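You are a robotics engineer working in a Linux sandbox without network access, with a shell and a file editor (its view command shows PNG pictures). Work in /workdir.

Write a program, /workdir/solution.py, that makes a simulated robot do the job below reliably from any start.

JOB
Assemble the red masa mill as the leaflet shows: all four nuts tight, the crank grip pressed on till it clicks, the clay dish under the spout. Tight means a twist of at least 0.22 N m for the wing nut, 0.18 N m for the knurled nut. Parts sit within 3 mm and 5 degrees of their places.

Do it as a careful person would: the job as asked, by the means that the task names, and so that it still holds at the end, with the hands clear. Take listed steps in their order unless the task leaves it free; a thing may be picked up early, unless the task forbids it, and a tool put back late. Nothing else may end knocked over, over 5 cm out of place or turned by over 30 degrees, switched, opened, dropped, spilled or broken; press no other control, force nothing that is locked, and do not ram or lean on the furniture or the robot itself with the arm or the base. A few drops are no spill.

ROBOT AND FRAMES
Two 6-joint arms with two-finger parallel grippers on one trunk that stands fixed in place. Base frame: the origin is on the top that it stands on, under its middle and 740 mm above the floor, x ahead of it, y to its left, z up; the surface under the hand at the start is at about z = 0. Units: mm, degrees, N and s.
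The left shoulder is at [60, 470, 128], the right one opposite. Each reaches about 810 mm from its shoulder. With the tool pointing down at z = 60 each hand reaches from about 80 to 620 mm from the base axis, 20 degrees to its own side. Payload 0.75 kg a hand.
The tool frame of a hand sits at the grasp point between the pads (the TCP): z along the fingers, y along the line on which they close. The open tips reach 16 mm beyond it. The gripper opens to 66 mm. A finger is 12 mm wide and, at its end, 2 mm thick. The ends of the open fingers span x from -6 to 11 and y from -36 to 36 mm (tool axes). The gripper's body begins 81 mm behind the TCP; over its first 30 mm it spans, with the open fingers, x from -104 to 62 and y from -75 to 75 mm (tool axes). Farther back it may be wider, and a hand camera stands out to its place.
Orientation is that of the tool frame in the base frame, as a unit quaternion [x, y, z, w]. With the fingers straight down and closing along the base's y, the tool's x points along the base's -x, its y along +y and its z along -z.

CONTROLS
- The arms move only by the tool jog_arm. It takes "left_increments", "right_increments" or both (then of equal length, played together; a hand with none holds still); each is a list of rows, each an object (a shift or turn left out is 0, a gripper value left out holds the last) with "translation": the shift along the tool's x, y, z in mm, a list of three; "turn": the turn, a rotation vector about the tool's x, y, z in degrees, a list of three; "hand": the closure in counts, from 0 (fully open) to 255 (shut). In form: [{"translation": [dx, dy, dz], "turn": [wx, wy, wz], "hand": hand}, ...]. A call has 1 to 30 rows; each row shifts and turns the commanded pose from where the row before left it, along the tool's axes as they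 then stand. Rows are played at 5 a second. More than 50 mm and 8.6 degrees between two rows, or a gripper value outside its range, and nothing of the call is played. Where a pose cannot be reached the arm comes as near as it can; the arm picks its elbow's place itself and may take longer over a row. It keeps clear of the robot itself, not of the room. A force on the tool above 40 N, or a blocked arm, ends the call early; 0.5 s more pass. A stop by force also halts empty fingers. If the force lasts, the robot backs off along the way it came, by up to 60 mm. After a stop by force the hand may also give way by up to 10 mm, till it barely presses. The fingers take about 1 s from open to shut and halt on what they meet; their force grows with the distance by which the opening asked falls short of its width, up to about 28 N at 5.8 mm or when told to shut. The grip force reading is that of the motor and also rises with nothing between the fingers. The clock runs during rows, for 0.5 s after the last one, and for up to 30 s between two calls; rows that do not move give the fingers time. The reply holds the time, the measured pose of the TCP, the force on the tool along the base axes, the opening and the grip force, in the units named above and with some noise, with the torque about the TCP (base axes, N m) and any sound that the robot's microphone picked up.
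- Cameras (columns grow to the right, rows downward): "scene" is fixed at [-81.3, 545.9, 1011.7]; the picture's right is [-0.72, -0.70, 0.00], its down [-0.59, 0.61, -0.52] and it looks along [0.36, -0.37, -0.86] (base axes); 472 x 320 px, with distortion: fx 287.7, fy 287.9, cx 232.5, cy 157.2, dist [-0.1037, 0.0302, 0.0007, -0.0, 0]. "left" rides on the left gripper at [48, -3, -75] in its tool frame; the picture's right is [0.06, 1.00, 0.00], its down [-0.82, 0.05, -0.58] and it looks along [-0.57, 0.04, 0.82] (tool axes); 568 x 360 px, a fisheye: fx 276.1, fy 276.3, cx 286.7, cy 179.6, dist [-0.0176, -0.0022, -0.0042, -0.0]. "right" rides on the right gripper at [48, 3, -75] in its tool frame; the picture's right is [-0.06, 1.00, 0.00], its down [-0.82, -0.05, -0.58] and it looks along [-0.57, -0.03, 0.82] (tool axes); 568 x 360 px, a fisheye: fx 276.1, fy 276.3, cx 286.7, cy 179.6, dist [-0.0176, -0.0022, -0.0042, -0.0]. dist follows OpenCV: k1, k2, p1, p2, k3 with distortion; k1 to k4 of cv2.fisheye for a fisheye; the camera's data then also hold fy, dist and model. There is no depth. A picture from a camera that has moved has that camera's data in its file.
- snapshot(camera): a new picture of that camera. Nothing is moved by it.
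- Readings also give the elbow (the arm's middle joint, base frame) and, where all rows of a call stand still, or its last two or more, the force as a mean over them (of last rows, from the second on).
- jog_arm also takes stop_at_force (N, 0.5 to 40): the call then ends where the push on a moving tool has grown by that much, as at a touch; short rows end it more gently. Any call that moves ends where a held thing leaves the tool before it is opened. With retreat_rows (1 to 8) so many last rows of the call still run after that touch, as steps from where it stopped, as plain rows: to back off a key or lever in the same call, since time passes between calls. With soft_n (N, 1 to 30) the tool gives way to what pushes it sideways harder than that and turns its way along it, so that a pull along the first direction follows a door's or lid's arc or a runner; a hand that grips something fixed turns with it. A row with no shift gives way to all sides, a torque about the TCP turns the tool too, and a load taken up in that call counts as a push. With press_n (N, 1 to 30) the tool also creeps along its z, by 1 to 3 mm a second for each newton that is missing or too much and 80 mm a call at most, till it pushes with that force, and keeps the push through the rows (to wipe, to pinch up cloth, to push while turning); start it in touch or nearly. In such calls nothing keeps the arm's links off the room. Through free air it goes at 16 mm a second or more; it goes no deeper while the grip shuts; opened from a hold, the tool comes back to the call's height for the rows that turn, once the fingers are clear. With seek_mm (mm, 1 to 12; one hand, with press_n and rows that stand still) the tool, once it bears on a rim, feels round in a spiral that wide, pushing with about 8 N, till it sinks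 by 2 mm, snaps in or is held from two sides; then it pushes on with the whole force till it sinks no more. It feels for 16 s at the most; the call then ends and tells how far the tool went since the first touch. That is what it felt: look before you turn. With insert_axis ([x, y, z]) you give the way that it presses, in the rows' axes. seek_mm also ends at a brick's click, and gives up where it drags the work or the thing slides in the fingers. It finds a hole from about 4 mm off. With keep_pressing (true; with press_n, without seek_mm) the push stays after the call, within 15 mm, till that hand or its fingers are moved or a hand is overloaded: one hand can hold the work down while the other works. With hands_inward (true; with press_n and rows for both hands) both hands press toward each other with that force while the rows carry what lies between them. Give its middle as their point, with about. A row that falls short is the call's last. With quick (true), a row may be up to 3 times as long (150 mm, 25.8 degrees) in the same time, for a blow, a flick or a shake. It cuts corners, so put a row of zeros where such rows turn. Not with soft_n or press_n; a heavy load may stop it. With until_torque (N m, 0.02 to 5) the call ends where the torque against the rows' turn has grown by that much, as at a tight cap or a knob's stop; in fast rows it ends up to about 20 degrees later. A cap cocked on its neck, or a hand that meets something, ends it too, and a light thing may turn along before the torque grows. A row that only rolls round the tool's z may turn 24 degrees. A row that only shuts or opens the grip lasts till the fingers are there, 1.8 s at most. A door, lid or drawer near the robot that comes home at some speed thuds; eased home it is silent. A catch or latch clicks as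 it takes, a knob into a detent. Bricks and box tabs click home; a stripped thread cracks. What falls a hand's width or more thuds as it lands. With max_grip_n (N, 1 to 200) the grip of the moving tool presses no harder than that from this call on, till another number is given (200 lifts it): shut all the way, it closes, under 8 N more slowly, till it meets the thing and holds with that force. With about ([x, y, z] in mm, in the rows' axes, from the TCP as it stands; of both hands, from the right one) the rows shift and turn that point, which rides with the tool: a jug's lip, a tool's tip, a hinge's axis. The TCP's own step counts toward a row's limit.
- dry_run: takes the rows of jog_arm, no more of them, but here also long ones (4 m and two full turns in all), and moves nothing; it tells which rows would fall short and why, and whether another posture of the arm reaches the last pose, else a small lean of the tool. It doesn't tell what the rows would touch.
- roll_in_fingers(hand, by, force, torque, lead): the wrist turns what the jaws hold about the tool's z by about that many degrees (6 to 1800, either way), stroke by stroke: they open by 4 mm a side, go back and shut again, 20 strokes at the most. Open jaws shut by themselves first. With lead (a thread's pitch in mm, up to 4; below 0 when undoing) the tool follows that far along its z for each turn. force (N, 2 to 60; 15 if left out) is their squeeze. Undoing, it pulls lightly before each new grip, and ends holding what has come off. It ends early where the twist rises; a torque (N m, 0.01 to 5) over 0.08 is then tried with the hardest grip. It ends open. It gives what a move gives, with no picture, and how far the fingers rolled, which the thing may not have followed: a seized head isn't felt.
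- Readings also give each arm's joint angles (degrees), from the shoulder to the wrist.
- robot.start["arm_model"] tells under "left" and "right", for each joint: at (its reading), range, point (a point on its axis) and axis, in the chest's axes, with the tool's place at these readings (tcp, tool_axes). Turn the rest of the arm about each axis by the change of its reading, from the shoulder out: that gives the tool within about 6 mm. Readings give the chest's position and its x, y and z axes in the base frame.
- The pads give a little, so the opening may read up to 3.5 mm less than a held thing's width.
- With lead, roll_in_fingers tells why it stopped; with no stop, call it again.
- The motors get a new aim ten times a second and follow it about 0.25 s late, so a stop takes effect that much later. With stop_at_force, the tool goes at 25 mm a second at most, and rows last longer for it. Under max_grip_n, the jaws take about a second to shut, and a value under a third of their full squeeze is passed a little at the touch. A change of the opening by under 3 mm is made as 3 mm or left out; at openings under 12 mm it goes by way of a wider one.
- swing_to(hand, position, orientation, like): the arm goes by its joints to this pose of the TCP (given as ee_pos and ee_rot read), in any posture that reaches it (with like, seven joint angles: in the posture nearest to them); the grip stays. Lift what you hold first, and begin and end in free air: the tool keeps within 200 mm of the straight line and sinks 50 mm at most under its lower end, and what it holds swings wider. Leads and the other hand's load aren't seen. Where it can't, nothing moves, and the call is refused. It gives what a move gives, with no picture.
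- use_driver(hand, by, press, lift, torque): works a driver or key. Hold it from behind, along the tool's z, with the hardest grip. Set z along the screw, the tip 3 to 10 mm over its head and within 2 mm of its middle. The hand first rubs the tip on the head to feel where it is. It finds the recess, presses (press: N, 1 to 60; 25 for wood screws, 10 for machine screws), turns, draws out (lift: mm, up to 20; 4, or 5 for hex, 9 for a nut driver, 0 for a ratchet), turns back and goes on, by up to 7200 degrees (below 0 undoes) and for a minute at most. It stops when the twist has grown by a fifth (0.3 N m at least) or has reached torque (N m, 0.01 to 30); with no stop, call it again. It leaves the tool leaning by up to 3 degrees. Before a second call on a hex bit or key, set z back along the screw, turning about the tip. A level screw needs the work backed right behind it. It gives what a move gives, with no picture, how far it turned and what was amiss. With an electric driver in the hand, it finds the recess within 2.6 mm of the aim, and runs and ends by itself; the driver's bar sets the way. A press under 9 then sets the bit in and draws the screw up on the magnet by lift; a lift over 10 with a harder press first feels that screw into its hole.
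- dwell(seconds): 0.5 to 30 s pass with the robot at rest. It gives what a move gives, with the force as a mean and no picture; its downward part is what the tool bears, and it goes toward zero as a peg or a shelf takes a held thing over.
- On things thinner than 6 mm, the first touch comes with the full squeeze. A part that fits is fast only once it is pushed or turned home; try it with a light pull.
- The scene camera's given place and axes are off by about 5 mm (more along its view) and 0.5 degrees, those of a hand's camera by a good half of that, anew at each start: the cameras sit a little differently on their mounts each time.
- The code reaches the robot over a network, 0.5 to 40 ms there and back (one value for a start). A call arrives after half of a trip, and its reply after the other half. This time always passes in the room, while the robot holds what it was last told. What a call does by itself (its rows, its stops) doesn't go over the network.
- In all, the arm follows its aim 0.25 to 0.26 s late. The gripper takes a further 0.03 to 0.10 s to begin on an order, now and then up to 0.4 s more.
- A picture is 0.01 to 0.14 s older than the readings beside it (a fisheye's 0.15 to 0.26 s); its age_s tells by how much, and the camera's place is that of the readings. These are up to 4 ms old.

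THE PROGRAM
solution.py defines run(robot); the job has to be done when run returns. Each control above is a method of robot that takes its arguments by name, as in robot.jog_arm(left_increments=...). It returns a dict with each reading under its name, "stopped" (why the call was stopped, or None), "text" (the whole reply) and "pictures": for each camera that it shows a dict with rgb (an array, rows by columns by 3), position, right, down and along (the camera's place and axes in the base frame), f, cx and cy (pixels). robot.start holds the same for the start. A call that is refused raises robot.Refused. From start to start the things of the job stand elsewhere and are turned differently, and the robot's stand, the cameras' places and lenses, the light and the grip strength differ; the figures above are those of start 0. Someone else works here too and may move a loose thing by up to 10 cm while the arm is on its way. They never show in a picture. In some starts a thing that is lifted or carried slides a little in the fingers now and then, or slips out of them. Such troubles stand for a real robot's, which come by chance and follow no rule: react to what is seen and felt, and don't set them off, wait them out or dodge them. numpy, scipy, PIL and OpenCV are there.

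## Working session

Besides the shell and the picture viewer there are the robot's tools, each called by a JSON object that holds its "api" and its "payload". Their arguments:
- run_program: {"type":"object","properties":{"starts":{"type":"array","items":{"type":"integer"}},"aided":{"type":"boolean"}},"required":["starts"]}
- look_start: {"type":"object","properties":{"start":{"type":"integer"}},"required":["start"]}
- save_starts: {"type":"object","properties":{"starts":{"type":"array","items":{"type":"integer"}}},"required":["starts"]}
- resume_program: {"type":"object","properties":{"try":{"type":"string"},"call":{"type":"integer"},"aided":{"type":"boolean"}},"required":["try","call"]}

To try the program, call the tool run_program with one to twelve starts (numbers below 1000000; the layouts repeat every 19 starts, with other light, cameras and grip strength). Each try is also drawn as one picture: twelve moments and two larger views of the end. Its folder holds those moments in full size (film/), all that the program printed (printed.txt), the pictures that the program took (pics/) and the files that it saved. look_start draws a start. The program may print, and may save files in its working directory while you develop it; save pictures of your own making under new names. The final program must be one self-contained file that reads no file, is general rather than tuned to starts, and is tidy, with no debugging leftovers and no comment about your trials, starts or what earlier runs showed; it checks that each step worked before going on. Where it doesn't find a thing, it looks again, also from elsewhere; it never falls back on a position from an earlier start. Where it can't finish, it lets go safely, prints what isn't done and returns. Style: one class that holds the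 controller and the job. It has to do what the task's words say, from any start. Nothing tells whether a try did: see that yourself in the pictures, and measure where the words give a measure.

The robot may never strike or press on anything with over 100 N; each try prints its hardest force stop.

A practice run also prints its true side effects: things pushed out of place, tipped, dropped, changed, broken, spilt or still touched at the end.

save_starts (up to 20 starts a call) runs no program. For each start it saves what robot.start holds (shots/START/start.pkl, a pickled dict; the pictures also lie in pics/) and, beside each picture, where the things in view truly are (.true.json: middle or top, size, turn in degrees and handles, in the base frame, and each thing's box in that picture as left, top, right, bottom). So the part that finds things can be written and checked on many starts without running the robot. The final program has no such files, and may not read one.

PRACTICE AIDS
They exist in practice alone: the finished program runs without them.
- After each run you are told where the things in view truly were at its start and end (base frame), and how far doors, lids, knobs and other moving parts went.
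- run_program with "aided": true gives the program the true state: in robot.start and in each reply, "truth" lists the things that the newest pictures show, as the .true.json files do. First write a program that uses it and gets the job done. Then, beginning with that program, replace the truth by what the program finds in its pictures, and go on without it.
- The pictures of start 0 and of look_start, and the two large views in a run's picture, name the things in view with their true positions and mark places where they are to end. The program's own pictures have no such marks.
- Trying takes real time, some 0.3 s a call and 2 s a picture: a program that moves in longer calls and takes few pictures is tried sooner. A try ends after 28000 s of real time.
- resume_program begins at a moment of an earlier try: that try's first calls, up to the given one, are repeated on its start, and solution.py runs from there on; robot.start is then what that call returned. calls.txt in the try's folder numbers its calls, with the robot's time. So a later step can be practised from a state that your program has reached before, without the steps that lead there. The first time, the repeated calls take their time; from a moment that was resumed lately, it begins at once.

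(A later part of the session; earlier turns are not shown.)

```bash
cd /workdir; sed -n 1,520p src/g_job.py
```

```text
# ----------------------------------------------------------------------------------------------
# The controller and the job.
# ----------------------------------------------------------------------------------------------

ROOMY = 16.0      # mm kept clear around a hand that travels
TALLEST = 200.0   # nothing on the table is higher; the hands stay above it till they have seen the table
FAR = 40.0        # gaps wider than this count alike
WALLS = 720, 672  # x of the wall ahead and y of the one to the left
LEAFLET = 535, 110     # the leaflet leans in the corner beyond this
TABLE = (40, -420), (700, 660)     # the part of the table that the hands can reach
ON_TABLE = spread(3, 3, 1.5, 0.4, 0.4, 4)   # the doubt about a part that was just found,
IN_HAND = spread(1.5, 1.5, 1.5, 2, 2, 3)    # about one that was just taken,
SEATED = spread(0.5, 0.5, 0.7, 0.3, 0.3, 2)   # and about one that was just fitted


class Trouble(Exception):
    """A step did not go as it should."""


@dataclasses.dataclass
class Way:
    """How an arm takes a thing from its start to its seat or, if not final, to a better spot on the table."""

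    cost: float
    arm: Arm = None
    grip: Grip = None
    start: np.ndarray = None
    goal: np.ndarray = None
    approach: np.ndarray = None     # where it comes from, as a shift from the goal
    drop: float = 0                 # how far over the goal it is let go
    final: bool = True

    def __lt__(self, other):
        return self.cost < other.cost


def span(a, b):
    """Roughly how far a hand's parts move between two poses."""
    return max(np.linalg.norm(a[:3, 3] - b[:3, 3]), 4.5 * np.linalg.norm(rotation_vector(inverse(a) @ b)) / DEG)


def fixture_gaps(points):
    """How far points are from the robot's pole, the walls and the leaflet."""
    x, y, z = points.T
    leaflet = np.max([0.9 * (LEAFLET[0] - x) + 0.44 * z, LEAFLET[1] - y, z - 275], axis=0)
    return np.min([np.hypot(x + 10, y) - 45, WALLS[0] - x, WALLS[1] - y, leaflet], axis=0)


def closure(width):
    return int(round(255 * (1 - np.clip(width / OPEN, 0, 1))))


class MillAssembler:
    def __init__(self, robot):
        self.robot, self.reply = robot, robot.start
        self.left, self.right = self.arms = [Arm(side, robot.start) for side in ('left', 'right')]
        self.things = make_things()
        self.named = {thing.name: thing for thing in self.things}
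        self.mill = self.named['mill']
        self.belief = Belief([(arm, name) for arm in self.arms for name in ('offsets', 'mount', 'bias')]
                             + [(thing, 'place') for thing in self.things])
        self.floor, self.heard, self.draw = TALLEST, '', np.random.default_rng(0)

    def other(self, arm):
        return self.right if arm is self.left else self.left

    # Moving ------------------------------------------------------------------------------------

    def order(self, control, **arguments):
        self.reply = getattr(self.robot, control)(**arguments)
        self.heard += str(self.reply.get('heard', ''))
        for arm in self.arms:
            arm.read(self.reply)
        return self.reply

    def take_over(self, arm, aim=None):
        """Sets the arm's command, by default to where the arm stands, so that later rows start from a known pose."""
        aim = arm.joints + arm.lags(arm.joints)[0] if aim is None else aim
        tool = arm.forward(aim)
        self.order('swing_to', hand=arm.side, position=tool[:3, 3].tolist(),
                   orientation=Rotation.from_matrix(tool[:3, :3]).as_quat().tolist(), like=np.insert(aim, 2, 0).tolist())
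        arm.aim = aim

    @staticmethod
    def rows(arm, aims):
        """The rows that lead the command through these joint aims."""
        rows, tools = [], [arm.forward(aim) for aim in [arm.aim, *aims]]
        for a, b in zip(tools, tools[1:]):
            count = int(span(a, b) // 38) + 1
            for i in range(count):
                step = to_twist(inverse(between(a, b, i / count)) @ between(a, b, (i + 1) / count))
                rows.append({'translation': step[:3].tolist(), 'turn': (step[3:] / DEG).tolist()})
        return rows

    def play(self, arm, aims, width=None, rest=0, **options):
        rows = self.rows(arm, aims) + [{'translation': [0, 0, 0]} for _ in range(rest)]
        if width is not None:
            rows[0]['hand'] = closure(width)
        arm.aim = aims[-1] if len(aims) else arm.aim
        for first in range(0, len(rows), 30):
            reply = self.order('jog_arm', **{arm.side + '_increments': rows[first:first + 30]}, **options)
            if reply['stopped'] or 'out of reach' in reply['text']:
                self.take_over(arm)
                raise Trouble(f"the {arm.side} arm stopped: {reply['stopped'] or 'out of reach'}")

    def glide(self, arm, way, pace, rest=0, lead=None):
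        """Follows joint waypoints at a pace in mm a row, leading each joint by its friction and sag.

        With a lead the tool is taken to be in touch, so that falling short teaches nothing about the sag."""
        way = np.array([arm.joints, *way])
        tools = [arm.forward(joints) for joints in way]
        lengths = np.array([span(a, b) + 1e-3 for a, b in zip(tools, tools[1:])])
        middles = np.cumsum(lengths) - lengths / 2
        limits = np.r_[np.broadcast_to(pace, len(lengths)), 5, 5]
        paces = np.sqrt((limits ** 2 + 16 * abs(middles[:, None] - np.r_[middles, 0, lengths.sum()])).min(1))
        clock = np.r_[0, np.cumsum(lengths / paces)]
        times = np.linspace(0, clock[-1], int(np.ceil(clock[-1])) + 1)
        samples = np.transpose([np.interp(times, clock, column) for column in way.T])
        extra = np.zeros(6) if lead is None else lead
        sag, play = arm.lags(arm.joints)
        side, aims = np.clip((arm.aim - arm.joints - sag) / play, -1, 1), []
        for before, joints in zip(samples, samples[1:]):
            side, (sag, play) = np.clip(side + (joints - before) / 0.06, -1, 1), arm.lags(joints)
            aims.append(joints + sag + side * play + extra)
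        self.play(arm, aims, rest=rest)
        if lead is None:
            arm.sag = arm.sag + 0.25 * np.clip(way[-1] - arm.joints, -1, 1) * (abs(side) == 1)

    @staticmethod
    def line(arm, start, end):
        """Joint waypoints along a straight line; None where some of it is out of reach."""
        count = int(span(start, end) // 8) + 1
        way = [arm.joints_for(between(start, end, (i + 1) / count), 0) for i in range(count)]
        return None if any(joints is None for joints in way) else way

    def slide(self, arm, tool, pace=10, **options):
        way = self.line(arm, arm.tool(), tool)
        if way is None:
            raise Trouble(f'the {arm.side} arm cannot reach along its way')
        self.glide(arm, way, pace, **options)

    def set_fingers(self, arm, width):
        self.play(arm, [], width, rest=1)

    # Keeping clear -----------------------------------------------------------------------------

    def obstacles(self, arm, without=(), more=()):
        clouds = [carry(thing.where(), thing.fine) for thing in self.things
                  if thing.place is not None and thing.holder is not arm and thing not in without]
        clouds += [] if self.other(arm) in without else [self.other(arm).cloud(self.other(arm).joints)]
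        return cKDTree(np.vstack([*clouds, *more]), balanced_tree=False, compact_nodes=False)

    @staticmethod
    def room(obstacles, points, limit=FAR):
        return np.minimum(obstacles.query(points, distance_upper_bound=limit)[0], fixture_gaps(points)).clip(max=limit)

    def hand_gap(self, arm, obstacles, joints, width, step=4, limit=FAR):
        """The room around the hand and arm. Fingertips need less of it than the rest."""
        cloud = hand_cloud(round(width), step)
        points = carry(arm.tool(joints), cloud)
        gaps = np.minimum(self.room(obstacles, points, limit), points[:, 2] - self.floor)
        gaps += np.clip(cloud[:, 2] / 2, 0, 6) * (gaps > 1.8)
        return min(gaps.min(), self.room(obstacles, arm.links(joints)[:24], limit + 35).min() - 35)

    def load_gap(self, arm, obstacles, joints):
        if arm.load is None:
            return FAR
        points = carry(arm.tool(joints) @ arm.load.place, arm.load.coarse)
        return min(self.room(obstacles, points).min(), points[:, 2].min())

    def gaps(self, arm, obstacles, joints, width):
        return np.array([self.hand_gap(arm, obstacles, joints, width, limit=ROOMY + 3), self.load_gap(arm, obstacles, joints)])

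    def leg(self, arm, obstacles, joints, width, way):
        """Waypoints along a straight line, each with its room, until there is enough room or the line is blocked."""
        start, widest, steps = arm.tool(joints), self.gaps(arm, obstacles, joints, width), []
        for distance in range(6, 260, 6):
            joints = arm.joints_for(shifted(start, way * distance), 0)
            if joints is None:
                break
            gaps = self.gaps(arm, obstacles, joints, width)
            if (gaps < np.where(widest > 4, 2.2, np.minimum(widest - 2, 0))).any():
                break
            steps.append((joints, gaps.min()))
            widest[0] = max(widest[0], gaps[0] - 1)
            if gaps.min() >= ROOMY:
                break
        return steps

    def way_out(self, arm, obstacles, joints, width):
        """Waypoints from a tight place to where there is room to travel; None if there is no such way."""
        first, start = self.gaps(arm, obstacles, joints, width), arm.tool(joints)
        if first.min() >= ROOMY:
            return []
        back, home = -start[:3, 2], unit((arm.shoulder - start[:3, 3]) * (1, 1, 0))
        corners = [[]] if first.min() > 6 else []
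        for way in [UP] if first[1] < 6 else [UP, back] if arm.load else [back, UP]:
            steps = self.leg(arm, obstacles, joints, width, way)
            if steps and steps[-1][1] >= ROOMY:
                return [step[0] for step in steps]
            corners = [steps[:end] for end in range(len(steps), 0, -3) if steps[end - 1][1] > 6][:3] + corners
        ways = UP + home, home, *(UP / 2 + direction(heading(home) + turn) for turn in (70, -70, 140, -140))
        for steps, way in itertools.product(corners or [[]], ways):
            steps = steps + self.leg(arm, obstacles, steps[-1][0] if steps else joints, width, unit(way))
            if steps and steps[-1][1] >= ROOMY:
                return [step[0] for step in steps]
        return None

    def crossing(self, arm, obstacles, start, end, width):
        """Waypoints and their room on the straight way between two postures; None if it is not clear."""
        count = int(max(span(arm.forward(start), arm.forward(end)), 6 * abs(end - start).max()) // 15) + 1
        way, gaps = np.linspace(start, end, count + 1)[1:], []
        for joints in way:
            gaps.append(min(self.hand_gap(arm, obstacles, joints, width, 8), self.load_gap(arm, obstacles, joints)))
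            if gaps[-1] < ROOMY - 3 or joints[4] < 8:
                return None
        return list(zip(way, gaps))

    def route(self, arm, obstacles, start, end, width):
        """A clear way between two roomy postures: straight, else the shortest over raised, drawn-in or shaken ones."""
        stops = [start, end]
        crossing = functools.lru_cache(None)(lambda i, j: self.crossing(arm, obstacles, stops[i], stops[j], width))
        if crossing(0, 1):
            return crossing(0, 1)
        for shake, share, up, inward in itertools.product((0, 15), (0, 0.5, 1), (10, 40, 80, 140, 210), (0, 70, 150)):
            joints = start + share * (end - start) + self.draw.normal(0, shake, 6) * (1, 0, 0, 1, 1, 1)
            wrist = arm.links(joints)[0] - arm.shoulder
            moved = wrist + UP * up - inward * unit(wrist * (1, 1, 0))
            joints = arm.joints_for(shifted(arm.tool(joints), moved * min(1, 580 / np.linalg.norm(moved)) - wrist))
            if joints is not None and self.crossing(arm, obstacles, joints, joints, width):
                stops.append(joints)
        lengths = (abs(np.array(stops)[:, None] - stops) * (3, 3, 2, 1, 1, 1)).max(2) + 10
        while (after := dijkstra(lengths, indices=1, return_predecessors=True)[1])[0] >= 0:
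            legs = [(0, after[0])]
            while crossing(*legs[-1]):
                if legs[-1][1] == 1:
                    return [point for leg in legs for point in crossing(*leg)]
                legs.append((legs[-1][1], after[legs[-1][1]]))
            lengths[legs[-1]] = lengths[legs[-1][::-1]] = np.inf
        return None

    def leave(self, arm):
        """Takes a hand out of a tight place."""
        out = self.way_out(arm, self.obstacles(arm), arm.joints, arm.width)
        if out is None:
            raise Trouble(f'the {arm.side} hand finds no way out')
        if out:
            self.glide(arm, out, 12)

    def travel(self, arm, tool, width=None, rest=1):
        """Takes the tool to a pose anywhere, clear of everything that is known."""
        if width is not None and abs(width - arm.width) > 3:
            self.leave(arm)
            self.set_fingers(arm, width)
        obstacles, goal = self.obstacles(arm), arm.joints_for(tool, 0)
        if goal is None or self.hand_gap(arm, obstacles, goal, arm.width) < 1.5:
            raise Trouble(f'the {arm.side} arm cannot reach its goal')
        out, back = (self.way_out(arm, obstacles, joints, arm.width) for joints in (arm.joints, goal))
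        middle = None
        if out is not None and back is not None:
            middle = self.route(arm, obstacles, ([arm.joints] + out)[-1], ([goal] + back)[-1], arm.width)
        if middle is None:
            raise Trouble(f'the {arm.side} arm finds no clear way')
        way = out + [joints for joints, _ in middle] + ([goal] + back)[-2::-1]
        self.glide(arm, way, [12] * len(out) + [np.clip(gap, 12, 34) for _, gap in middle] + [12] * len(back), rest)
        arm.bias = np.eye(4)
        self.belief.reset((arm, 'bias'), spread(0.6, 0.6, 0.6, 0.15, 0.15, 0.15))

    # Seeing ------------------------------------------------------------------------------------

    def snapshot(self, arm):
        """A picture with the arm, joints and opening that it was taken with."""
        picture = self.robot.snapshot(camera=arm.side)['pictures'][arm.side]
        arm.joints = arm.matched(arm.joints, 0.5, camera_pose(picture) @ inverse(arm.given_mount), 0.02)
        return picture, arm, arm.joints, arm.width

    @staticmethod
    def view(snapshot):
        picture, arm, joints, width = snapshot
        view = View(picture, arm, joints)
        for polygon in finger_covers(width):
            view.cover(carry(inverse(arm.mount), polygon))
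        return view

    @staticmethod
    def arm_terms(arm, joints, frame, sign):
        """How the arm's errors move its tool, as a twist in this frame."""
        return [((arm, 'offsets'), sign * adjoint(inverse(frame)) @ arm.twists(joints + arm.offsets)),
                ((arm, 'bias'), sign * adjoint(inverse(frame) @ arm.tool(joints)))]

    def dependence(self, view, thing):
        """How all the unknowns move a thing as this view shows it."""
        arm, place = view.arm, thing.where()
        terms = [((thing, 'place'), np.eye(6)), ((arm, 'mount'), -adjoint(inverse(place) @ view.eye()))]
        terms += self.arm_terms(arm, view.joints, place, -1)
        if thing.holder:
            terms += self.arm_terms(thing.holder, thing.holder.joints, place, 1)
        return self.belief.dependence(terms)

    def hiders(self, view, thing):
        """The shapes, in the camera's frame, that may stand before a thing."""
        eye, into, other = view.eye()[:3, 3], inverse(view.eye()), self.other(view.arm)
        way = thing.where()[:3, 3] - eye
        hiders = [(hand_shape(round(other.width)), into @ other.tool())]
        for near in self.things:
            if near is not thing and near.place is not None:
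                off = near.where()[:3, 3] - eye
                if np.linalg.norm(off - way * np.clip(off @ way / (way @ way), 0, 1)) < near.size + thing.size:
                    hiders.append((near.shape, into @ near.where()))
        return hiders

    def locate(self, view, thing, least=0.35):
        """Looks for a thing where it is believed to be, and improves all beliefs if it is seen there."""
        expected, dependence = inverse(view.eye()) @ thing.where(), self.dependence(view, thing)
        fit = view.fit(thing.shape, expected, self.belief.doubt(dependence), self.hiders(view, thing))
        if fit is None or fit.support < least or self.belief.surprise(dependence, *fit.evidence(expected)) > 5:
            return None
        self.belief.update(dependence, *fit.evidence(expected))
        return fit

    def look(self, arms, things):
        """Takes a picture with each hand and returns the things that were seen."""
        views = [self.view(self.snapshot(arm)) for arm in arms]
        return {thing for thing in things for view in views if self.locate(view, thing)}

    def believe(self, thing, place, doubt, holder=None):
        if thing.holder:
            thing.holder.load = None
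        thing.place, thing.holder = place, holder
        if holder:
            holder.load = thing
        self.belief.reset((thing, 'place'), doubt)

    @staticmethod
    def viewpoint(arm, target, distance, azimuth, lean, roll=0):
        """The tool pose whose camera has the target at this distance, ahead of the fingertips."""
        sight = unit((-0.3, 0, 0.95))
        axes = tool_axes(azimuth, lean) @ rotation(sight * roll * DEG)
        return pose(target - axes @ (arm.mount[:3, 3] + sight * distance), axes)

    def bearing(self, arm, point):
        return heading(point - arm.shoulder)

    def park(self, arm):
        home = pose(arm.shoulder * (1, 1, 0) + 260 * direction(-15 * np.sign(arm.shoulder[1])) + UP * 290,
                    tool_axes(-15 * np.sign(arm.shoulder[1]), 20))
        if span(arm.tool(), home) > 30:
            self.travel(arm, home, rest=0)

    # Searching ---------------------------------------------------------------------------------

    @staticmethod
    def nearest(views, point, count):
        """The views that show a point from closest by."""
        showing = [view for view in views if view.shows(carry(inverse(view.eye()), [point]))[0]]
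        return sorted(showing, key=lambda view: np.linalg.norm(view.eye()[:3, 3] - point))[:count]

    def support(self, views, thing):
        """How well the nearest views bear out that a thing is about where it is believed to be."""
        doubt = spread(1.5, 1.5, 0.3, 0.1, 0.1, 2)
        fits = [view.fit(thing.shape, inverse(view.eye()) @ thing.place, doubt, self.hiders(view, thing), 2)
                for view in self.nearest(views, thing.place[:3, 3] + UP * 15, 3)]
        return np.mean([fit.support for fit in fits if fit] or [0])

    def put(self, thing, place):
        """Takes a thing to stand here, with whatever still rides on it, and returns them all."""
        self.believe(thing, place, ON_TABLE)
        riders = [rider for rider in self.things if rider.stand and rider.stand[0] == thing.name]
        for rider in riders:
            self.believe(rider, None if place is None else place @ rider.stand[1], ON_TABLE)
        return [thing] + riders

    def search(self, snapshots, things, low, high):
        """Seeks things on a patch of the table, the most telling first, and returns those not found."""
        views = [self.view(snapshot) for snapshot in snapshots]
        for view, thing in itertools.product(views, self.things):
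            if thing is self.mill or thing.seated:
                view.blot(carry(inverse(view.eye()) @ thing.place, thing.fine))
        plan = Plan(views, low, high)
        plan.free[(plan.places > np.add(LEAFLET, 12)).all(2)] = 0
        for thing in things:
            self.put(thing, None)
        for thing in self.things:
            if thing.place is not None and not thing.holder:
                points = carry(thing.place, thing.fine)
                plan.strike(points[points[:, 2] < 45])
        for thing in sorted(things, key=lambda thing: TELLING.index(thing.name)):
            rated = [(score + np.mean([self.support(views, each) for each in self.put(thing, place)]), place)
                     for score, place in plan.candidates(thing, 4)]
            rating, place = max(rated, key=lambda entry: entry[0])
            for each in self.put(thing, place if rating > 1.05 else None):
                if each.place is not None:
                    for view in self.nearest(views, place[:3, 3] + UP * 15, 3):
                        self.locate(view, each)
                    plan.strike(carry(each.place, each.fine))
        return [thing for thing in things if thing.place is None]

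    # Calibrating -------------------------------------------------------------------------------

    def learn_mount(self, snapshot):
        """The fingers show in their own camera's picture and tell how it sits on the hand."""
        picture, arm, joints, width = snapshot
        dependence, expected = self.belief.dependence([((arm, 'mount'), -adjoint(arm.mount))]), inverse(arm.mount)
        fit = View(picture, arm, joints).fit(finger_edges(width), expected, self.belief.doubt(dependence))
        if fit and fit.support > 0.6:
            self.belief.update(dependence, *fit.evidence(expected))

    def doubt_arms(self, share):
        for arm in self.arms:
            self.belief.reset((arm, 'offsets'), np.diag(share * np.array([1.3, 0.5, 0.5, 3, 3, 3])) ** 2)
            self.belief.reset((arm, 'mount'), share ** 2 * spread(2.5, 2.5, 4, 0.3, 0.3, 0.3))

    def learn_from_mill(self, snapshot):
        arm = snapshot[1]
        self.belief.reset((arm, 'bias'), spread(0.3, 0.3, 0.3, 0.08, 0.08, 0.08))
        fit = self.locate(self.view(snapshot), self.mill, 0.45)
        arm.bias = np.eye(4)
        return fit

    def photograph(self, arm, target, distance, turn=0, leans=(-10, 5, 20, 35), roll=0):
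        """A snapshot of the target from the nearest viewpoint like this that has room; None if none has."""
        obstacles = self.obstacles(arm)
        for farther, lean in itertools.product((0, 30, 60, 100, 140), leans):
            tool = self.viewpoint(arm, target, distance + farther, self.bearing(arm, target) + turn, lean, roll)
            joints = arm.joints_for(tool, 6)
            if joints is not None and self.hand_gap(arm, obstacles, joints, arm.width, 8) > ROOMY + 4:
                self.travel(arm, tool, rest=2)
                return self.snapshot(arm)
        return None

    def survey(self):
        """Pictures of the whole table, from above."""
        targets = {self.right: [(220, -60), (370, -90), (540, -160), (350, -290), (190, -270)],
                   self.left: [(440, 520), (260, 470), (440, 300), (250, 260), (230, 70), (380, 110)]}
        snapshots = []
        for arm in (self.right, self.left):
            self.park(self.other(arm))
            snapshots += [self.photograph(arm, np.array([*target, 0.0]), 310) for target in targets[arm]]
        return [snapshot for snapshot in snapshots if snapshot]

    def find_mill(self, snapshots):
        """The mill is the largest red patch."""
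        patches = []
        for snapshot in snapshots:
            red, green, blue = np.moveaxis(cv2.blur(np.asarray(snapshot[0]['rgb'], np.float32), (3, 3)) + 8, 2, 0)
            mask = (red > 1.4 * green) & (red > 1.3 * blue) & (green < 1.3 * blue)
            _, _, stats, middles = cv2.connectedComponentsWithStats(mask.astype(np.uint8))
            patches += [(area, middle, snapshot) for area, middle in zip(stats[1:, 4], middles[1:])]
        for _, middle, snapshot in sorted(patches, key=lambda patch: -patch[0])[:4]:
            view, fits = self.view(snapshot), []
            spot = view.spot(middle, 65)
            for yaw in (0, 12, -12):
                self.believe(self.mill, upright(*spot[:2], 0, yaw), spread(15, 15, 0.01, 0.01, 0.01, 4))
                doubt = self.belief.doubt(self.dependence(view, self.mill))
                fit = view.fit(self.mill.shape, inverse(view.eye()) @ self.mill.place, doubt, keep=10)
                fits += [fit] if fit else []
            best = max(fits, key=lambda fit: fit.support, default=None)
            if best and best.support > 0.45:
                place = view.eye() @ best.place
                self.believe(self.mill, upright(*place[:2, 3], 0, yaw_of(place)), spread(20, 20, 0.01, 0.01, 0.01, 4))
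                self.belief.update(self.dependence(view, self.mill), *best.evidence(inverse(view.eye()) @ self.mill.place))
                return
        raise Trouble('the mill is not in sight')

    def calibrate(self, snapshots):
        """Finds each arm's joint and camera errors from pictures of the mill, which is bolted down."""
        looks = {self.left: [(260, 35, 25, 40), (260, -20, 30, -45), (250, 10, 0, 85), (250, 10, 5, -80), (280, 15, 42, 0),
                             (230, 20, 0, 0)],
                 self.right: [(340, 0, 35, 0), (320, -25, 40, 35), (320, 20, 40, -40), (330, 0, 35, 80), (330, 0, 35, -80),
                              (400, -5, 45, 0)]}
        for arm in self.arms:
            self.park(self.other(arm))
            for distance, turn, lean, roll in looks[arm]:
                snapshot = self.photograph(arm, carry(self.mill.place, (0, 0, 80)), distance, turn, (lean, lean + 8), roll)
                if snapshot:
                    snapshots.append(snapshot)
                    self.learn_from_mill(snapshot)
        for share in (0.5, 0.3):
            self.doubt_arms(share)
            self.belief.reset((self.mill, 'place'), spread(3, 3, 0.01, 0.01, 0.01, 0.5))
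            for arm in self.arms:
                for snapshot in [snapshot for snapshot in snapshots if snapshot[1] is arm][:3]:
                    self.learn_mount(snapshot)
            seen = [snapshot[1] for snapshot in snapshots if self.learn_from_mill(snapshot)]
        if min(seen.count(arm) for arm in self.arms) < 4:
            raise Trouble('the mill does not show clearly enough')
        self.doubt_arms(0)
        self.belief.reset((self.mill, 'place'), np.zeros((6, 6)))

    def get_ready(self):
        for arm in self.arms:
            self.take_over(arm)
        self.doubt_arms(1)
        snapshots = self.survey()
        for arm in self.arms:
            self.learn_mount(next(snapshot for snapshot in snapshots if snapshot[1] is arm))
        self.find_mill(snapshots)
        self.calibrate(snapshots)
        self.search(snapshots, [thing for thing in self.things if thing.name in TELLING], *TABLE)
        self.floor = 0

    # Choosing grips ----------------------------------------------------------------------------

    def strain(self, arm, obstacles, tool, width):
        """What speaks against a tool pose: little room and awkward joints. Infinite where it cannot be."""
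        joints = arm.joints_for(tool, 4)
        gap = 0 if joints is None else self.hand_gap(arm, obstacles, joints, width, 3, 12)
        if gap < 2.5:
            return np.inf
        return 250 / gap ** 2 - 1.7 + (joints[3] / 70) ** 2 + (joints[5] / 130) ** 4 + (37 / joints[2]) ** 4 + (22 / joints[4]) ** 4

    def approach(self, obstacles, thing, place, final):
        """The shift that frees a thing from a place: up, over all that is beside it and through it, or out from under the spout."""
        if final and thing.name == 'dish':
            return self.mill.place[:3, :3] @ (-62, 0, ROOMY + 3)
        points = np.vstack([carry(place, thing.fine), place[:3, 3]])
        beside = cKDTree(points[:, :2]).query(obstacles.data[:, :2], distance_upper_bound=12)[0] < 12
        return UP * (max(obstacles.data[beside & (obstacles.data[:, 2] < 260), 2].max(initial=0) - place[2, 3], 0) + ROOMY)
```

```bash
cd /workdir; sed -n 520,800p src/g_job.py
```

```text
        return UP * (max(obstacles.data[beside & (obstacles.data[:, 2] < 260), 2].max(initial=0) - place[2, 3], 0) + ROOMY)

    def landing(self, arm, obstacles, tool, width, approach, drop):
        """The strain of setting a thing down, and how far above its goal it has to be let go."""
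        if arm.joints_for(shifted(tool, approach)) is None:
            return np.inf, 0
        worst, best = 0, (np.inf, 0)
        for distance in np.r_[np.arange(0, drop + 1, 4), np.arange(drop + 6, np.linalg.norm(approach), 8)][::-1]:
            worst = max(worst, self.strain(arm, obstacles, shifted(tool, distance * unit(approach)), width + 7))
            if worst == np.inf:
                break
            best = min(best, (worst + distance / 4, distance)) if distance <= drop else best
        return best

    def choose(self, arm, thing, start, goals, final=True):
        """The best way for an arm to take a thing from its start to one of the goals."""
        obstacles, best, landings = self.obstacles(arm, [thing, self.other(arm)]), Way(np.inf), {}
        approach, lift = self.approach(obstacles, thing, goals[0], final), self.approach(obstacles, thing, start, False) + 12 * UP
        takes = [(grip.cost + self.strain(arm, obstacles, start @ grip.tool, grip.width + 12), grip) for grip in thing.grips]
        for cost, grip in sorted(takes, key=lambda take: take[0]):
            if cost >= best.cost:
                break
            if (arm.joints_for(shifted(start @ grip.tool, lift), 4) is None
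                    or self.way_out(arm, obstacles, arm.joints_for(start @ grip.tool), grip.width + 12) is None):
                continue
            for goal in goals:
                key = np.round(goal @ grip.tool + 1e-4, 2).tobytes()
                if key not in landings:
                    landings[key] = self.landing(arm, obstacles, goal @ grip.tool, grip.width, approach, thing.drop * final)
                if cost + landings[key][0] < best.cost:
                    best = Way(cost + landings[key][0], arm, grip, start, goal, approach, landings[key][1], final)
        return best

    def seat_of(self, thing, height=0):
        """Where a part belongs, or a place straight over that."""
        return self.named[thing.onto].place @ thing.seat @ upright(0, 0, height, thing.turn)

    @staticmethod
    def lying(thing):
        """Where a thing lies, taken as level on its support; a round one as not turned."""
        return upright(*thing.place[:2, 3], thing.stand[1][2, 3] if thing.stand else thing.rest, yaw_of(thing.place) * bool(thing.period))

    def restaging(self, arm, thing, goals):
        """The best way for an arm to put a thing on a free spot from which the left hand can take it to its seat."""
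        obstacles, start, spots, best = self.obstacles(arm, [thing, self.other(arm)]), self.lying(thing), [], Way(np.inf)
        takes = [grip for grip in thing.grips if self.strain(arm, obstacles, start @ grip.tool, grip.width + 12) < 30]
        for x, y, yaw in itertools.product(range(200, 330, 20), range(-160, 340, 20), range(0, thing.period or 1, 30)):
            spot = upright(x, y, 0, yaw)
            room = self.room(obstacles, carry(spot, thing.coarse), 50).min() if takes else 0
            if room > 12:
                costs = [next((grip.cost for grip in grips if hand.joints_for(spot @ grip.tool, 5) is not None), np.inf)
                         for hand, grips in ((arm, takes if thing.period else thing.grips), (self.left, thing.grips))]
                spots.append((sum(costs) - room / 10 + np.hypot(x - 250, y) / 100, spot))
        for _, spot in sorted(spots, key=lambda spot: spot[0])[:60:3]:
            onward = self.choose(self.left, thing, spot, goals)
            if onward.cost < best.cost:
                way = self.choose(arm, thing, start, [spun(spot, turn) for turn in ((0,) if thing.period else ROUND)], False)
                best = min(best, dataclasses.replace(way, cost=way.cost + onward.cost + 3))
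                if best.cost < 12 + onward.drop / 4:
                    break
        return best

    def plan(self, thing):
        """The best way to bring a part to its seat: by either hand, or by way of a better spot on the table."""
        thing.turn = 0
        goals, best = [spun(self.seat_of(thing, thing.perch), turn) for turn in thing.turns], Way(np.inf)
        if thing.name == 'crank':
            goals = [min(goals, key=lambda goal: abs(yaw_of(inverse(self.mill.place @ CRANK_PLACE) @ goal)))]
        for arm, handicap in zip(self.arms, (0, 3)):
            if best.cost > 8 + best.drop / 4:
                way = self.choose(arm, thing, self.lying(thing), goals)
                best = min(best, dataclasses.replace(way, cost=way.cost + handicap))
        for arm in self.arms:
            if best.final and best.cost > 12 + best.drop / 4 and thing.name != 'spindle':
                best = min(best, self.restaging(arm, thing, goals))
        if best.arm is None:
            raise Trouble(f'no hand can bring the {thing.name} to its place')
        thing.turn = yaw_of(inverse(self.seat_of(thing)) @ best.goal) * best.final
        return best

    # Taking ------------------------------------------------------------------------------------

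    def steer(self, arm, point, target, within, tries=6):
        """Corrects with few joints until this point of the tool is close to a target."""
        for _ in range(tries):
            at = carry(arm.tool(), point)
            if np.linalg.norm((target - at) * (1, 1, 0.5)) < within:
                break
            turns = np.linalg.pinv(arm.levers(arm.joints, at).T * (1, 1, 0.3, 0, 1, 0)) @ (target - at)
            self.glide(arm, [arm.joints + turns * (1, 1, 0.3, 0, 1, 0)], 3, rest=1)

    def settle(self, arm, tool, point, within=0.5, tries=6):
        """Moves to a pose, with most care for this point of the tool."""
        if span(arm.tool(), tool) > 3:
            self.slide(arm, tool, 6, rest=1)
        self.steer(arm, point, carry(tool, point), within, tries)

    def orient(self, view, thing):
        """Turns the belief about a thing to where its straight edges match the picture best."""
        place, scores = inverse(view.eye()) @ thing.where(), {}
        for turn in np.arange(-thing.period / 2, thing.period / 2, 3):
            points, tangents = view.visible(thing.shape, spun(place, turn))
            if len(points) >= 12:
                scores[turn] = view.refine(points, tangents, spun(place, turn), spun(place, turn), spread(*[0.3] * 6), (3, 2.5)).support
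        thing.place = spun(thing.place, max(scores, key=scores.get, default=0))

    def sight(self, arm, thing):
        """A close look at a thing on the table; True if it is about where it was believed to be."""
        view = self.view(self.snapshot(arm))
        self.believe(thing, thing.place if thing.period else upright(*thing.place[:3, 3]), ON_TABLE)
        if not self.locate(view, thing):
            return False
        if thing.name in ('grinding plate', 'worm'):
            self.orient(view, thing)
            self.believe(thing, thing.place, ON_TABLE)
            self.locate(view, thing)
        return True

    def hover(self, arm, tool, width):
        """A pose on the way in to a tool pose, from which the camera sees what the fingers will meet."""
        obstacles = self.obstacles(arm)
        out = self.way_out(arm, obstacles, arm.joints_for(tool, 0), width)
        if not out:
            raise Trouble(f'the {arm.side} hand finds no way in')
        last = arm.tool(out[-1])
        farther = shifted(tool, 42 * unit(last[:3, 3] - tool[:3, 3]))
        joints = arm.joints_for(farther)
        return farther if len(out) < 7 and joints is not None and self.hand_gap(arm, obstacles, joints, width) > ROOMY else last

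    def close_in(self, arm, tool, width):
        """From the hover over a thing: goes in and shuts the fingers on it."""
        self.settle(arm, shifted(tool, 14 * unit(arm.tool()[:3, 3] - tool[:3, 3])), PINCH[:3, 3], 1.5)
        self.settle(arm, tool, PINCH[:3, 3], 0.9, 14)
        self.set_fingers(arm, 0)
        if not -5 < arm.width - width < 4 or arm.width < 0.5:
            raise Trouble(f'the {arm.side} fingers closed to {arm.width} mm, not to {width} mm')

    def grasp(self, thing, way):
        """Takes hold of a thing, lifts it a little and looks how it is held."""
        arm, tool = way.arm, upright(*thing.place[:3, 3], yaw_of(thing.place) * bool(thing.period)) @ way.grip.tool
        self.close_in(arm, tool, way.grip.width)
        off = inverse(arm.tool()) @ tool
        self.believe(thing, pose(off[:3, 3] * (1, 0, 1), off[:3, :3]) @ inverse(way.grip.tool), IN_HAND, arm)
        thing.stand, thing.rest = None, 0
        self.slide(arm, raised(arm.tool(), 24), 6, rest=2)
        if not self.look([arm], [thing]):
            raise Trouble(f'the {thing.name} does not show in the hand')

    def let_go(self, arm, thing, place, doubt):
        self.set_fingers(arm, min(arm.width + 8, OPEN))
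        self.believe(thing, place, doubt)

    def set_down(self, arm, thing, spot):
        self.travel(arm, raised(spot, 24) @ inverse(thing.place))
        self.look([arm], [thing])
        self.slide(arm, raised(spot, -1) @ inverse(thing.place), 5, rest=1, lead=np.zeros(6))
        self.let_go(arm, thing, spot, ON_TABLE)
        self.leave(arm)

    def find(self, arm, thing):
        """Looks again for a thing that is not where it was: first around there, then all over the table."""
        sought = self.named[thing.stand[0]] if thing.stand else thing
        if thing.place is not None:
            spot = thing.where()[:3, 3] * (1, 1, 0)
            snapshots = [self.photograph(arm, spot, 290, turn) for turn in (-20, 20)]
            if not self.search([snapshot for snapshot in snapshots if snapshot], [sought], spot[:2] - 180, spot[:2] + 180):
                return
        if self.search(self.survey(), [sought], *TABLE):
            raise Trouble(f'the {thing.name} is nowhere to be seen')

    def fetch(self, thing):
        """Gets a part into the hand that will fit it."""
        for _ in range(8):
            if thing.holder:
                if thing.way.final:
                    return thing.holder
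                self.set_down(thing.holder, thing, thing.way.goal)
            if thing.place is None:
                self.find(self.left, thing)
            way = thing.way = self.plan(thing)
            self.park(self.other(way.arm))
            width = way.grip.width + 12
            self.travel(way.arm, self.hover(way.arm, way.start @ way.grip.tool, width), width, rest=2)
            if not self.sight(way.arm, thing):
                self.find(way.arm, thing)
            elif span(way.start, self.lying(thing)) < 35:
                self.grasp(thing, way)
        raise Trouble(f'the {thing.name} does not stay where it is seen')

    # Fitting -----------------------------------------------------------------------------------

    def offset(self, thing):
        """A part's place as seen from its seat."""
        return inverse(self.seat_of(thing)) @ thing.where()

    def watch(self, arm, thing):
        """Sends the free hand to where its camera sees a held part from the side as it goes to its seat."""
        holder, lookouts = thing.holder, []
        places = [self.seat_of(thing, height) for height in (0, *thing.gates)]
        tools = [place @ inverse(thing.place) for place in places]
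        postures = [holder.joints_for(tool, 0) for tool in tools]
        obstacles = self.obstacles(arm, more=[holder.cloud(joints) for joints in postures if joints is not None])
        target = np.mean([carry(place, thing.coarse.mean(0)) for place in places], axis=0)
        target = (target + carry(self.mill.place, (0, 0, 150))) / 2
        for distance, turn, lean in itertools.product((230, 260, 290, 340, 400), (0, 20, -20, 40, -40), (45, 35, 25)):
            tool = self.viewpoint(arm, target, distance, self.bearing(arm, target) + turn, lean)
            joints = arm.joints_for(tool, 6)
            if joints is not None and self.hand_gap(arm, obstacles, joints, OPEN, 8) > ROOMY + 8:
                eye = carry(inverse(tools[-1]) @ tool, arm.mount[:3, 3])
                hidden = hand_shape(round(holder.width)).hides(carry(thing.place, thing.coarse), eye).mean()
                lookouts.append((4 * hidden + distance / 100 + abs(turn) / 50 - lean / 40, tool))
        if not lookouts:
            raise Trouble(f'the {arm.side} hand has no room to watch from')
        self.travel(arm, min(lookouts, key=lambda lookout: lookout[0])[1], OPEN)

    def check_hold(self, arm, thing):
        """Looks with both hands at the mill and at the held part, which may have shifted in the fingers."""
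        views = [self.view(self.snapshot(each)) for each in (arm, self.other(arm))]
        self.belief.loosen((arm, 'bias'), spread(0.3, 0.3, 0.3, 0.05, 0.05, 0.05))
        if thing.onto != 'mill':
            self.belief.loosen((self.named[thing.onto], 'place'), spread(0.1, 0.1, 0.1, 0.15, 0.15, 1))
        for known, view in itertools.product(dict.fromkeys([self.mill, self.named[thing.onto]]), views):
            self.locate(view, known)
        for shift in (0.3, 3):
            self.belief.loosen((thing, 'place'), shift ** 2 * spread(1, 1, 1, 1.7, 1.7, 1.7))
            if any([self.locate(view, thing) for view in views]):
                return
        raise Trouble(f'the {thing.name} does not show in the hand')

    def hold_over(self, arm, thing, height, within=0.5, aside=(0, 0)):
        self.settle(arm, self.seat_of(thing, height) @ upright(*aside) @ inverse(thing.place), thing.place[:3, 3], within)

    def lower(self, arm, thing, height, pace=4, aside=(0, 0)):
        """Lowers a held part towards a height over its seat, and returns the height that it gets to."""
        self.slide(arm, self.seat_of(thing, height) @ upright(*aside) @ inverse(thing.place), pace, rest=1, lead=np.zeros(6))
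        return self.offset(thing)[2, 3]

    def descend(self, arm, thing, height):
        """Lowers a held part in stages, and stops where it is held up; returns the height that it gets to."""
        now = self.offset(thing)[2, 3]
        for stage in np.linspace(now, height, int(abs(now - height) // 14) + 2)[1:]:
            now = self.lower(arm, thing, stage, 6)
            if now > stage + 4:
                return self.lower(arm, thing, now - 1)
        return now

    def enter(self, arm, thing, gate):
        """Feels a held part into a narrow fit, trying farther and farther from where the cameras put it."""
        for attempt in range(20):
            aside = 0.8 * np.sqrt(attempt) * direction(137.5 * attempt)[:2]
            if attempt % 4 == 0:
                self.hold_over(arm, thing, gate + 5, 1.0)
                self.check_hold(arm, thing)
            self.hold_over(arm, thing, gate + 4, aside=aside)
            if self.lower(arm, thing, gate - 7, aside=aside) < gate - 3:
                return
            self.lower(arm, thing, gate + 4, aside=aside)
        raise Trouble(f'the {thing.name} does not go in')

    def bring(self, arm, thing):
        self.travel(arm, shifted(self.seat_of(thing, thing.perch), thing.way.approach) @ inverse(thing.place))
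        self.watch(self.other(arm), thing)
        self.check_hold(arm, thing)

    def inspect(self, thing, height):
        """Looks with both hands whether a part that was let go sits at this height over its seat."""
        self.believe(thing, self.seat_of(thing, height), spread(1.5, 1.5, 4, 1.5, 1.5, 4))
        return self.look(self.arms, [thing])

    def release(self, arm, thing):
        """Lowers a part the rest of its way, lets go of it and looks how it sits."""
        self.descend(arm, thing, thing.way.drop or thing.perch - 2)
        self.let_go(arm, thing, self.seat_of(thing, thing.perch), SEATED)
        self.leave(arm)
        self.inspect(thing, thing.perch)
        thing.seated = True

    def fit(self, thing):
        """Takes a part to its seat from above."""
        arm = self.fetch(thing)
        self.bring(arm, thing)
```

```bash
cd /workdir; sed -n 800,1060p src/g_job.py
```

```text
        self.bring(arm, thing)
        for gate in thing.gates:
            self.enter(arm, thing, gate)
        if thing.onto == 'crank':
            self.descend(arm, thing, 4)
            self.swing_crank(arm)
        self.release(arm, thing)

    def place_dish(self, dish):
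        """Takes the dish in under the spout from the front, just clear of the table, and shifts it till it stands right."""
        arm = self.fetch(dish)
        self.bring(arm, dish)
        for shift in (dish.way.approach * (0.8, 0.8, 0), 0):
            self.settle(arm, shifted(self.seat_of(dish, 5), shift) @ inverse(dish.place), dish.place[:3, 3], 1.5)
        for attempt in range(5):
            if attempt:
                self.set_fingers(arm, 0)
                self.believe(dish, inverse(arm.tool()) @ dish.place, IN_HAND, arm)
            self.check_hold(arm, dish)
            self.hold_over(arm, dish, 1)
            self.let_go(arm, dish, self.seat_of(dish), spread(3, 3, 1, 0.5, 0.5, 0))
            if dish in self.look(self.arms, [self.mill, dish]) and np.linalg.norm(self.offset(dish)[:2, 3]) < 1.5:
                break
        self.set_fingers(arm, 18)
        self.leave(arm)
        self.inspect(dish, 0)
        dish.seated = True

    # Screwing ----------------------------------------------------------------------------------

    def wrench_posture(self, arm, nut, point, width, stroke):
        """The joints at which a stroke of the wrist around a point can begin, with the hand as upright as may be."""
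        obstacles, best = self.obstacles(arm, [nut]), (np.inf, None)
        for lean, azimuth in [(0, 0), *itertools.product(range(4, 25, 4), range(0, 360, 15))]:
            joints = arm.joints_for(pose(point, tool_axes(azimuth, lean)) @ pose(-TIP), 1)
            if joints is not None and lean / 4 < best[0]:
                rolls = [np.r_[joints[:5], roll] for roll in range(-170, 171, 10)]
                gaps = np.array([self.hand_gap(arm, obstacles, each, width, 4, 12) for each in rolls])
                for end in range(stroke // 10, len(rolls)):
                    cost = lean / 4 + 100 / max(gaps[end - stroke // 10:end + 1].min(), 0.1) ** 2 + (45 / joints[2]) ** 4
                    best = min(best, (cost, rolls[end]), key=lambda option: option[0])
        if best[0] > 15:
            raise Trouble(f'there is no room to turn the {nut.name}')
        return best[1]

    def roll(self, arm, width, end, step, shift=(0, 0, 0), **options):
        """Sets the fingers, then turns the wrist to an angle; returns why the call was stopped, or ''."""
        aim = np.r_[arm.aim[:5], end]
        aim[:3] += np.linalg.solve(arm.levers(arm.joints, arm.tool()[:3, 3])[:3].T, shift)
        first = self.rows(arm, [np.r_[aim[:5], arm.aim[5]]])[0]
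        count = int(abs(end - arm.aim[5]) // step) + 1
        rows = [dict(first, hand=closure(width))] + [{'turn': [0, 0, (arm.aim[5] - end) / count]}] * count
        stopped = self.order('jog_arm', **{arm.side + '_increments': rows}, **options)['stopped'] or ''
        arm.aim = aim
        if 'force' in stopped:
            self.take_over(arm)
            raise Trouble(f'the {arm.side} hand met something as it turned')
        if stopped:
            self.take_over(arm, np.r_[aim[:5], arm.joints[5]])
        return stopped

    def twist(self, arm):
        """The torque with which the hand turns clockwise about its own axis."""
        return np.dot(self.reply[arm.side + '_wrist_torque'], -arm.tool()[:3, 2])

    def stroke(self, arm, width, end, step, torque):
        """Turns clockwise to an angle of the wrist and returns the highest twist; ends early at a torque or a slip."""
        careful, peak = 0, 0
        for _ in range(40):
            if careful:
                self.roll(arm, width, max(arm.aim[5] - 4, end), 5)
                careful -= self.twist(arm) < torque / 2
            elif 'torque' in self.roll(arm, width, end, step, until_torque=0.7 * torque):
                careful = 5
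            peak = max(peak, self.twist(arm))
            if peak >= torque or self.twist(arm) < peak - 0.15 or arm.aim[5] < end + 1:
                break
        return peak

    def find_wings(self, view, nut):
        into, doubt = inverse(view.eye()), spread(1, 1, 2.5, 0.3, 0.3, 8)
        fits = [view.fit(nut.shape, into @ spun(nut.place, turn), doubt, self.hiders(view, nut), 2) for turn in range(0, 180, 15)]
        best = max(filter(None, fits), key=lambda fit: fit.support, default=None)
        if best and best.support > 0.35:
            nut.place = upright(*nut.place[:3, 3], yaw_of(view.eye() @ best.place))

    def straddle(self, arm, nut, point):
        """Puts the open fingers around a nut, and returns the posture from which strokes begin."""
        posture = self.wrench_posture(arm, nut, point, 42, 220)
        tool = arm.tool(posture)
        self.travel(arm, tool @ pose((0, 0, -26)), 42, rest=2)
        self.belief.loosen((arm, 'bias'), spread(0.3, 0.3, 0.3, 0.05, 0.05, 0.05))
        view = self.view(self.snapshot(arm))
        self.locate(view, self.mill)
        if nut.period:
            self.find_wings(view, nut)
        self.settle(arm, tool, TIP, 0.8, 10)
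        self.take_over(arm)
        return posture

    def turn_wing_nut(self, nut, firmly):
        """Turns a wing nut by half turns: most of the way down, with half-open fingers as pins, or firmly, by its hub."""
        arm, point, twist = self.left, self.seat_of(nut, 11)[:3, 3], 0
        self.park(self.right)
        posture = self.straddle(arm, nut, point)
        width, step, torque, slack = (0, 10, 0.55, 5) if firmly else (18, 24, 0.25, 35)
        for _ in range(8 if firmly else round(2 * nut.perch) - 1):
            wings = heading(inverse(arm.tool(posture))[:3, :3] @ nut.place[:3, 0])
            self.roll(arm, 42, posture[5] - max(wrap(wings - 80, 180) + 80, 0), 24, 0.6 * (point - carry(arm.tool(), TIP)))
            if firmly:
                self.set_fingers(arm, 22)
                self.steer(arm, TIP + (2.5, 0, 0), point - 4 * UP, 0.8)
            twist = self.stroke(arm, width, posture[5] - 215, step, torque)
            nut.perch = max(nut.perch - 0.5, 0)
            nut.place = upright(*self.seat_of(nut, nut.perch)[:3, 3], heading(arm.tool()[:3, :3] @ direction(-slack - 40 * self.twist(arm))))
            if firmly or twist >= torque:
                self.take_over(arm)
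            if twist >= torque:
                break
        self.set_fingers(arm, 42)
        self.leave(arm)
        if firmly and twist < torque:
            raise Trouble('a wing nut does not get tight')

    # The crank ---------------------------------------------------------------------------------

    def find_crank(self, arms):
        """Looks where the crank points, which a touch may have changed."""
        crank = self.named['crank']
        self.belief.loosen((crank, 'place'), spread(0.3, 0.3, 0.5, 1, 1, 4))
        if crank not in self.look(arms, [self.mill, crank]):
            raise Trouble('the crank is not in sight')

    def swing_crank(self, arm):
        """With a hand on the peg, brings the crank level and into the leaflet's direction."""
        crank, goal, axes = self.named['crank'], self.mill.place @ CRANK_PLACE, arm.tool()[:3, :3]
        hold, level = carry(inverse(arm.tool()) @ crank.place, PEG), upright(*goal[:3, 3], yaw_of(crank.place))
        for share in np.linspace(0, 1, int(abs(yaw_of(inverse(level) @ goal)) // 8) + 2):
            self.slide(arm, pose(carry(between(level, goal, share), PEG), axes) @ pose(-hold), 6)
        self.steer(arm, hold, carry(goal, PEG), 1.5)
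        self.believe(crank, goal, SEATED)

    def take_crank(self, arm):
        """Takes the crank's peg from the side."""
        crank, obstacles = self.named['crank'], self.obstacles(arm)
        tools = [pose(carry(crank.place, PEG), tool_axes(yaw_of(self.mill.place @ CRANK_PLACE) + turn, lean)) @ inverse(PINCH)
                 for turn in (0, -10, -20) for lean in (-55, -60)]
        tool = min(tools, key=lambda tool: self.strain(arm, obstacles, tool, 21))
        self.travel(arm, self.hover(arm, tool, 21), 21, rest=2)
        self.find_crank([arm])
        self.close_in(arm, pose(carry(crank.place, PEG), tool[:3, :3]) @ inverse(PINCH), 7)
        self.swing_crank(arm)
        self.take_over(arm)

    def tighten_knurled_nut(self, nut):
        """The right hand keeps the spindle from turning, by the crank, while the left one screws the nut down."""
        arm, twists = self.left, [0, 0]
        self.park(arm)
        self.take_crank(self.right)
        posture = self.straddle(arm, nut, self.seat_of(nut, nut.perch + 7)[:3, 3])
        while min(twists[-2:]) < 0.27 and len(twists) < 22:
            point = self.seat_of(nut, nut.perch + 7)[:3, 3]
            self.roll(arm, 40, posture[5], 24, 0.6 * (point - carry(arm.tool(), TIP)))
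            self.steer(arm, TIP + (2.5, 0, 0), point, 2)
            twists.append(self.stroke(arm, 0, posture[5] - 215, 16, 0.33))
            self.take_over(arm)
            nut.perch = max(nut.perch - 0.5, 0)
        self.believe(nut, self.seat_of(nut, nut.perch), SEATED)
        for each, width in ((arm, 40), (self.right, 21)):
            self.set_fingers(each, width)
            self.leave(each)
        if min(twists[-2:]) < 0.27:
            raise Trouble('the knurled nut does not get tight')
        self.find_crank(self.arms)

    def press_grip(self, grip):
        """Pushes on the crank grip with shut fingers, harder and harder, till it snaps on."""
        corner, options = np.array([9.0, 0, 16]), []
        for arm, lean in itertools.product(self.arms, range(10, 46, 5)):
            top = carry(grip.place, (0, 0, 42))
            tool = pose(top, tool_axes(self.bearing(arm, top), lean)) @ pose(-corner)
            options.append((lean / 10 + self.strain(arm, self.obstacles(arm, self.arms), raised(tool, 22), 0), arm, tool))
        _, arm, tool = min(options, key=lambda option: option[0])
        self.park(self.other(arm))
        self.travel(arm, raised(tool, 22), 0, rest=2)
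        self.belief.loosen((grip, 'place'), spread(2, 2, 0.5, 0.5, 0.5, 0))
        self.look([arm], [self.mill, grip])
        self.settle(arm, pose(carry(grip.place, (0, 0, 45)), tool[:3, :3]) @ pose(-corner), corner, 1)
        self.take_over(arm)
        aims, top = [arm.aim], carry(self.mill.place @ CRANK_PLACE, PEG)
        while 'snap' not in self.heard and self.reply[arm.side + '_force'][2] < 32 and len(aims) < 12:
            at = carry(arm.tool(), corner)
            levers = arm.levers(arm.joints, at).T * (1, 1, 1, 0, 1, 0)
            aims.append(arm.aim + arm.lead_for(-4 * UP, at) + np.linalg.pinv(levers) @ np.clip((top - at) * (0.6, 0.6, 0), -2, 2))
            self.play(arm, aims[-1:], rest=2)
        self.play(arm, aims[::-1])
        self.slide(arm, raised(arm.tool(), 22), 6)
        if 'snap' not in self.heard:
            raise Trouble('the crank grip does not click')

    # The job -----------------------------------------------------------------------------------

    def recover(self, put_back):
        """After trouble: learns whether a part is still held, and gets both hands out into the open."""
        for arm in self.arms:
            self.take_over(arm)
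            thing = arm.load
            if thing and (arm.width < 0.5 or abs(arm.width - thing.way.grip.width) > 6):
                self.believe(thing, None, ON_TABLE)
            if not arm.load:
                self.set_fingers(arm, min(arm.width + 10, OPEN))
            self.leave(arm)
            if arm.load and put_back:
                self.set_down(arm, thing, thing.way.start)

    def persist(self, step):
        """Tries a step a few times; True once it has worked."""
        for attempt in range(5):
            try:
                if attempt:
                    self.recover(put_back=attempt % 2 == 0)
                step()
                return True
            except (Trouble, self.robot.Refused) as trouble:
                print('Trouble:', trouble)
        return False

    def steps(self):
        """The job in the order of the leaflet."""
        nuts = [thing for thing in self.things if thing.name == 'wing nut']
        yield 'finding the mill and its parts', self.get_ready
        for thing in self.things[2:-1]:
            yield f'fitting the {thing.name}', functools.partial(self.fit, thing)
            if thing is nuts[-1]:
                # All three go most of the way down first, so that the plate stays level; then twice round.
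                for firmly, nut in itertools.product((False, True, True), nuts):
                    yield 'tightening the wing nuts', functools.partial(self.turn_wing_nut, nut, firmly)
            elif thing.name == 'knurled nut':
                yield 'tightening the knurled nut', functools.partial(self.tighten_knurled_nut, thing)
            elif thing.name == 'crank grip':
                yield 'pressing the crank grip on', functools.partial(self.press_grip, thing)
        yield 'putting the dish under the spout', functools.partial(self.place_dish, self.things[-1])
        yield 'taking the hands away', lambda: [self.park(arm) for arm in self.arms]

    def run(self):
        steps = list(self.steps())
        while steps and self.persist(steps[0][1]):
            steps.pop(0)
        if steps:
            self.persist(lambda: self.recover(put_back=True))
            print('Not done:', '; '.join(dict.fromkeys(title for title, _ in steps)))
        else:
            print('The mill is assembled.')
```

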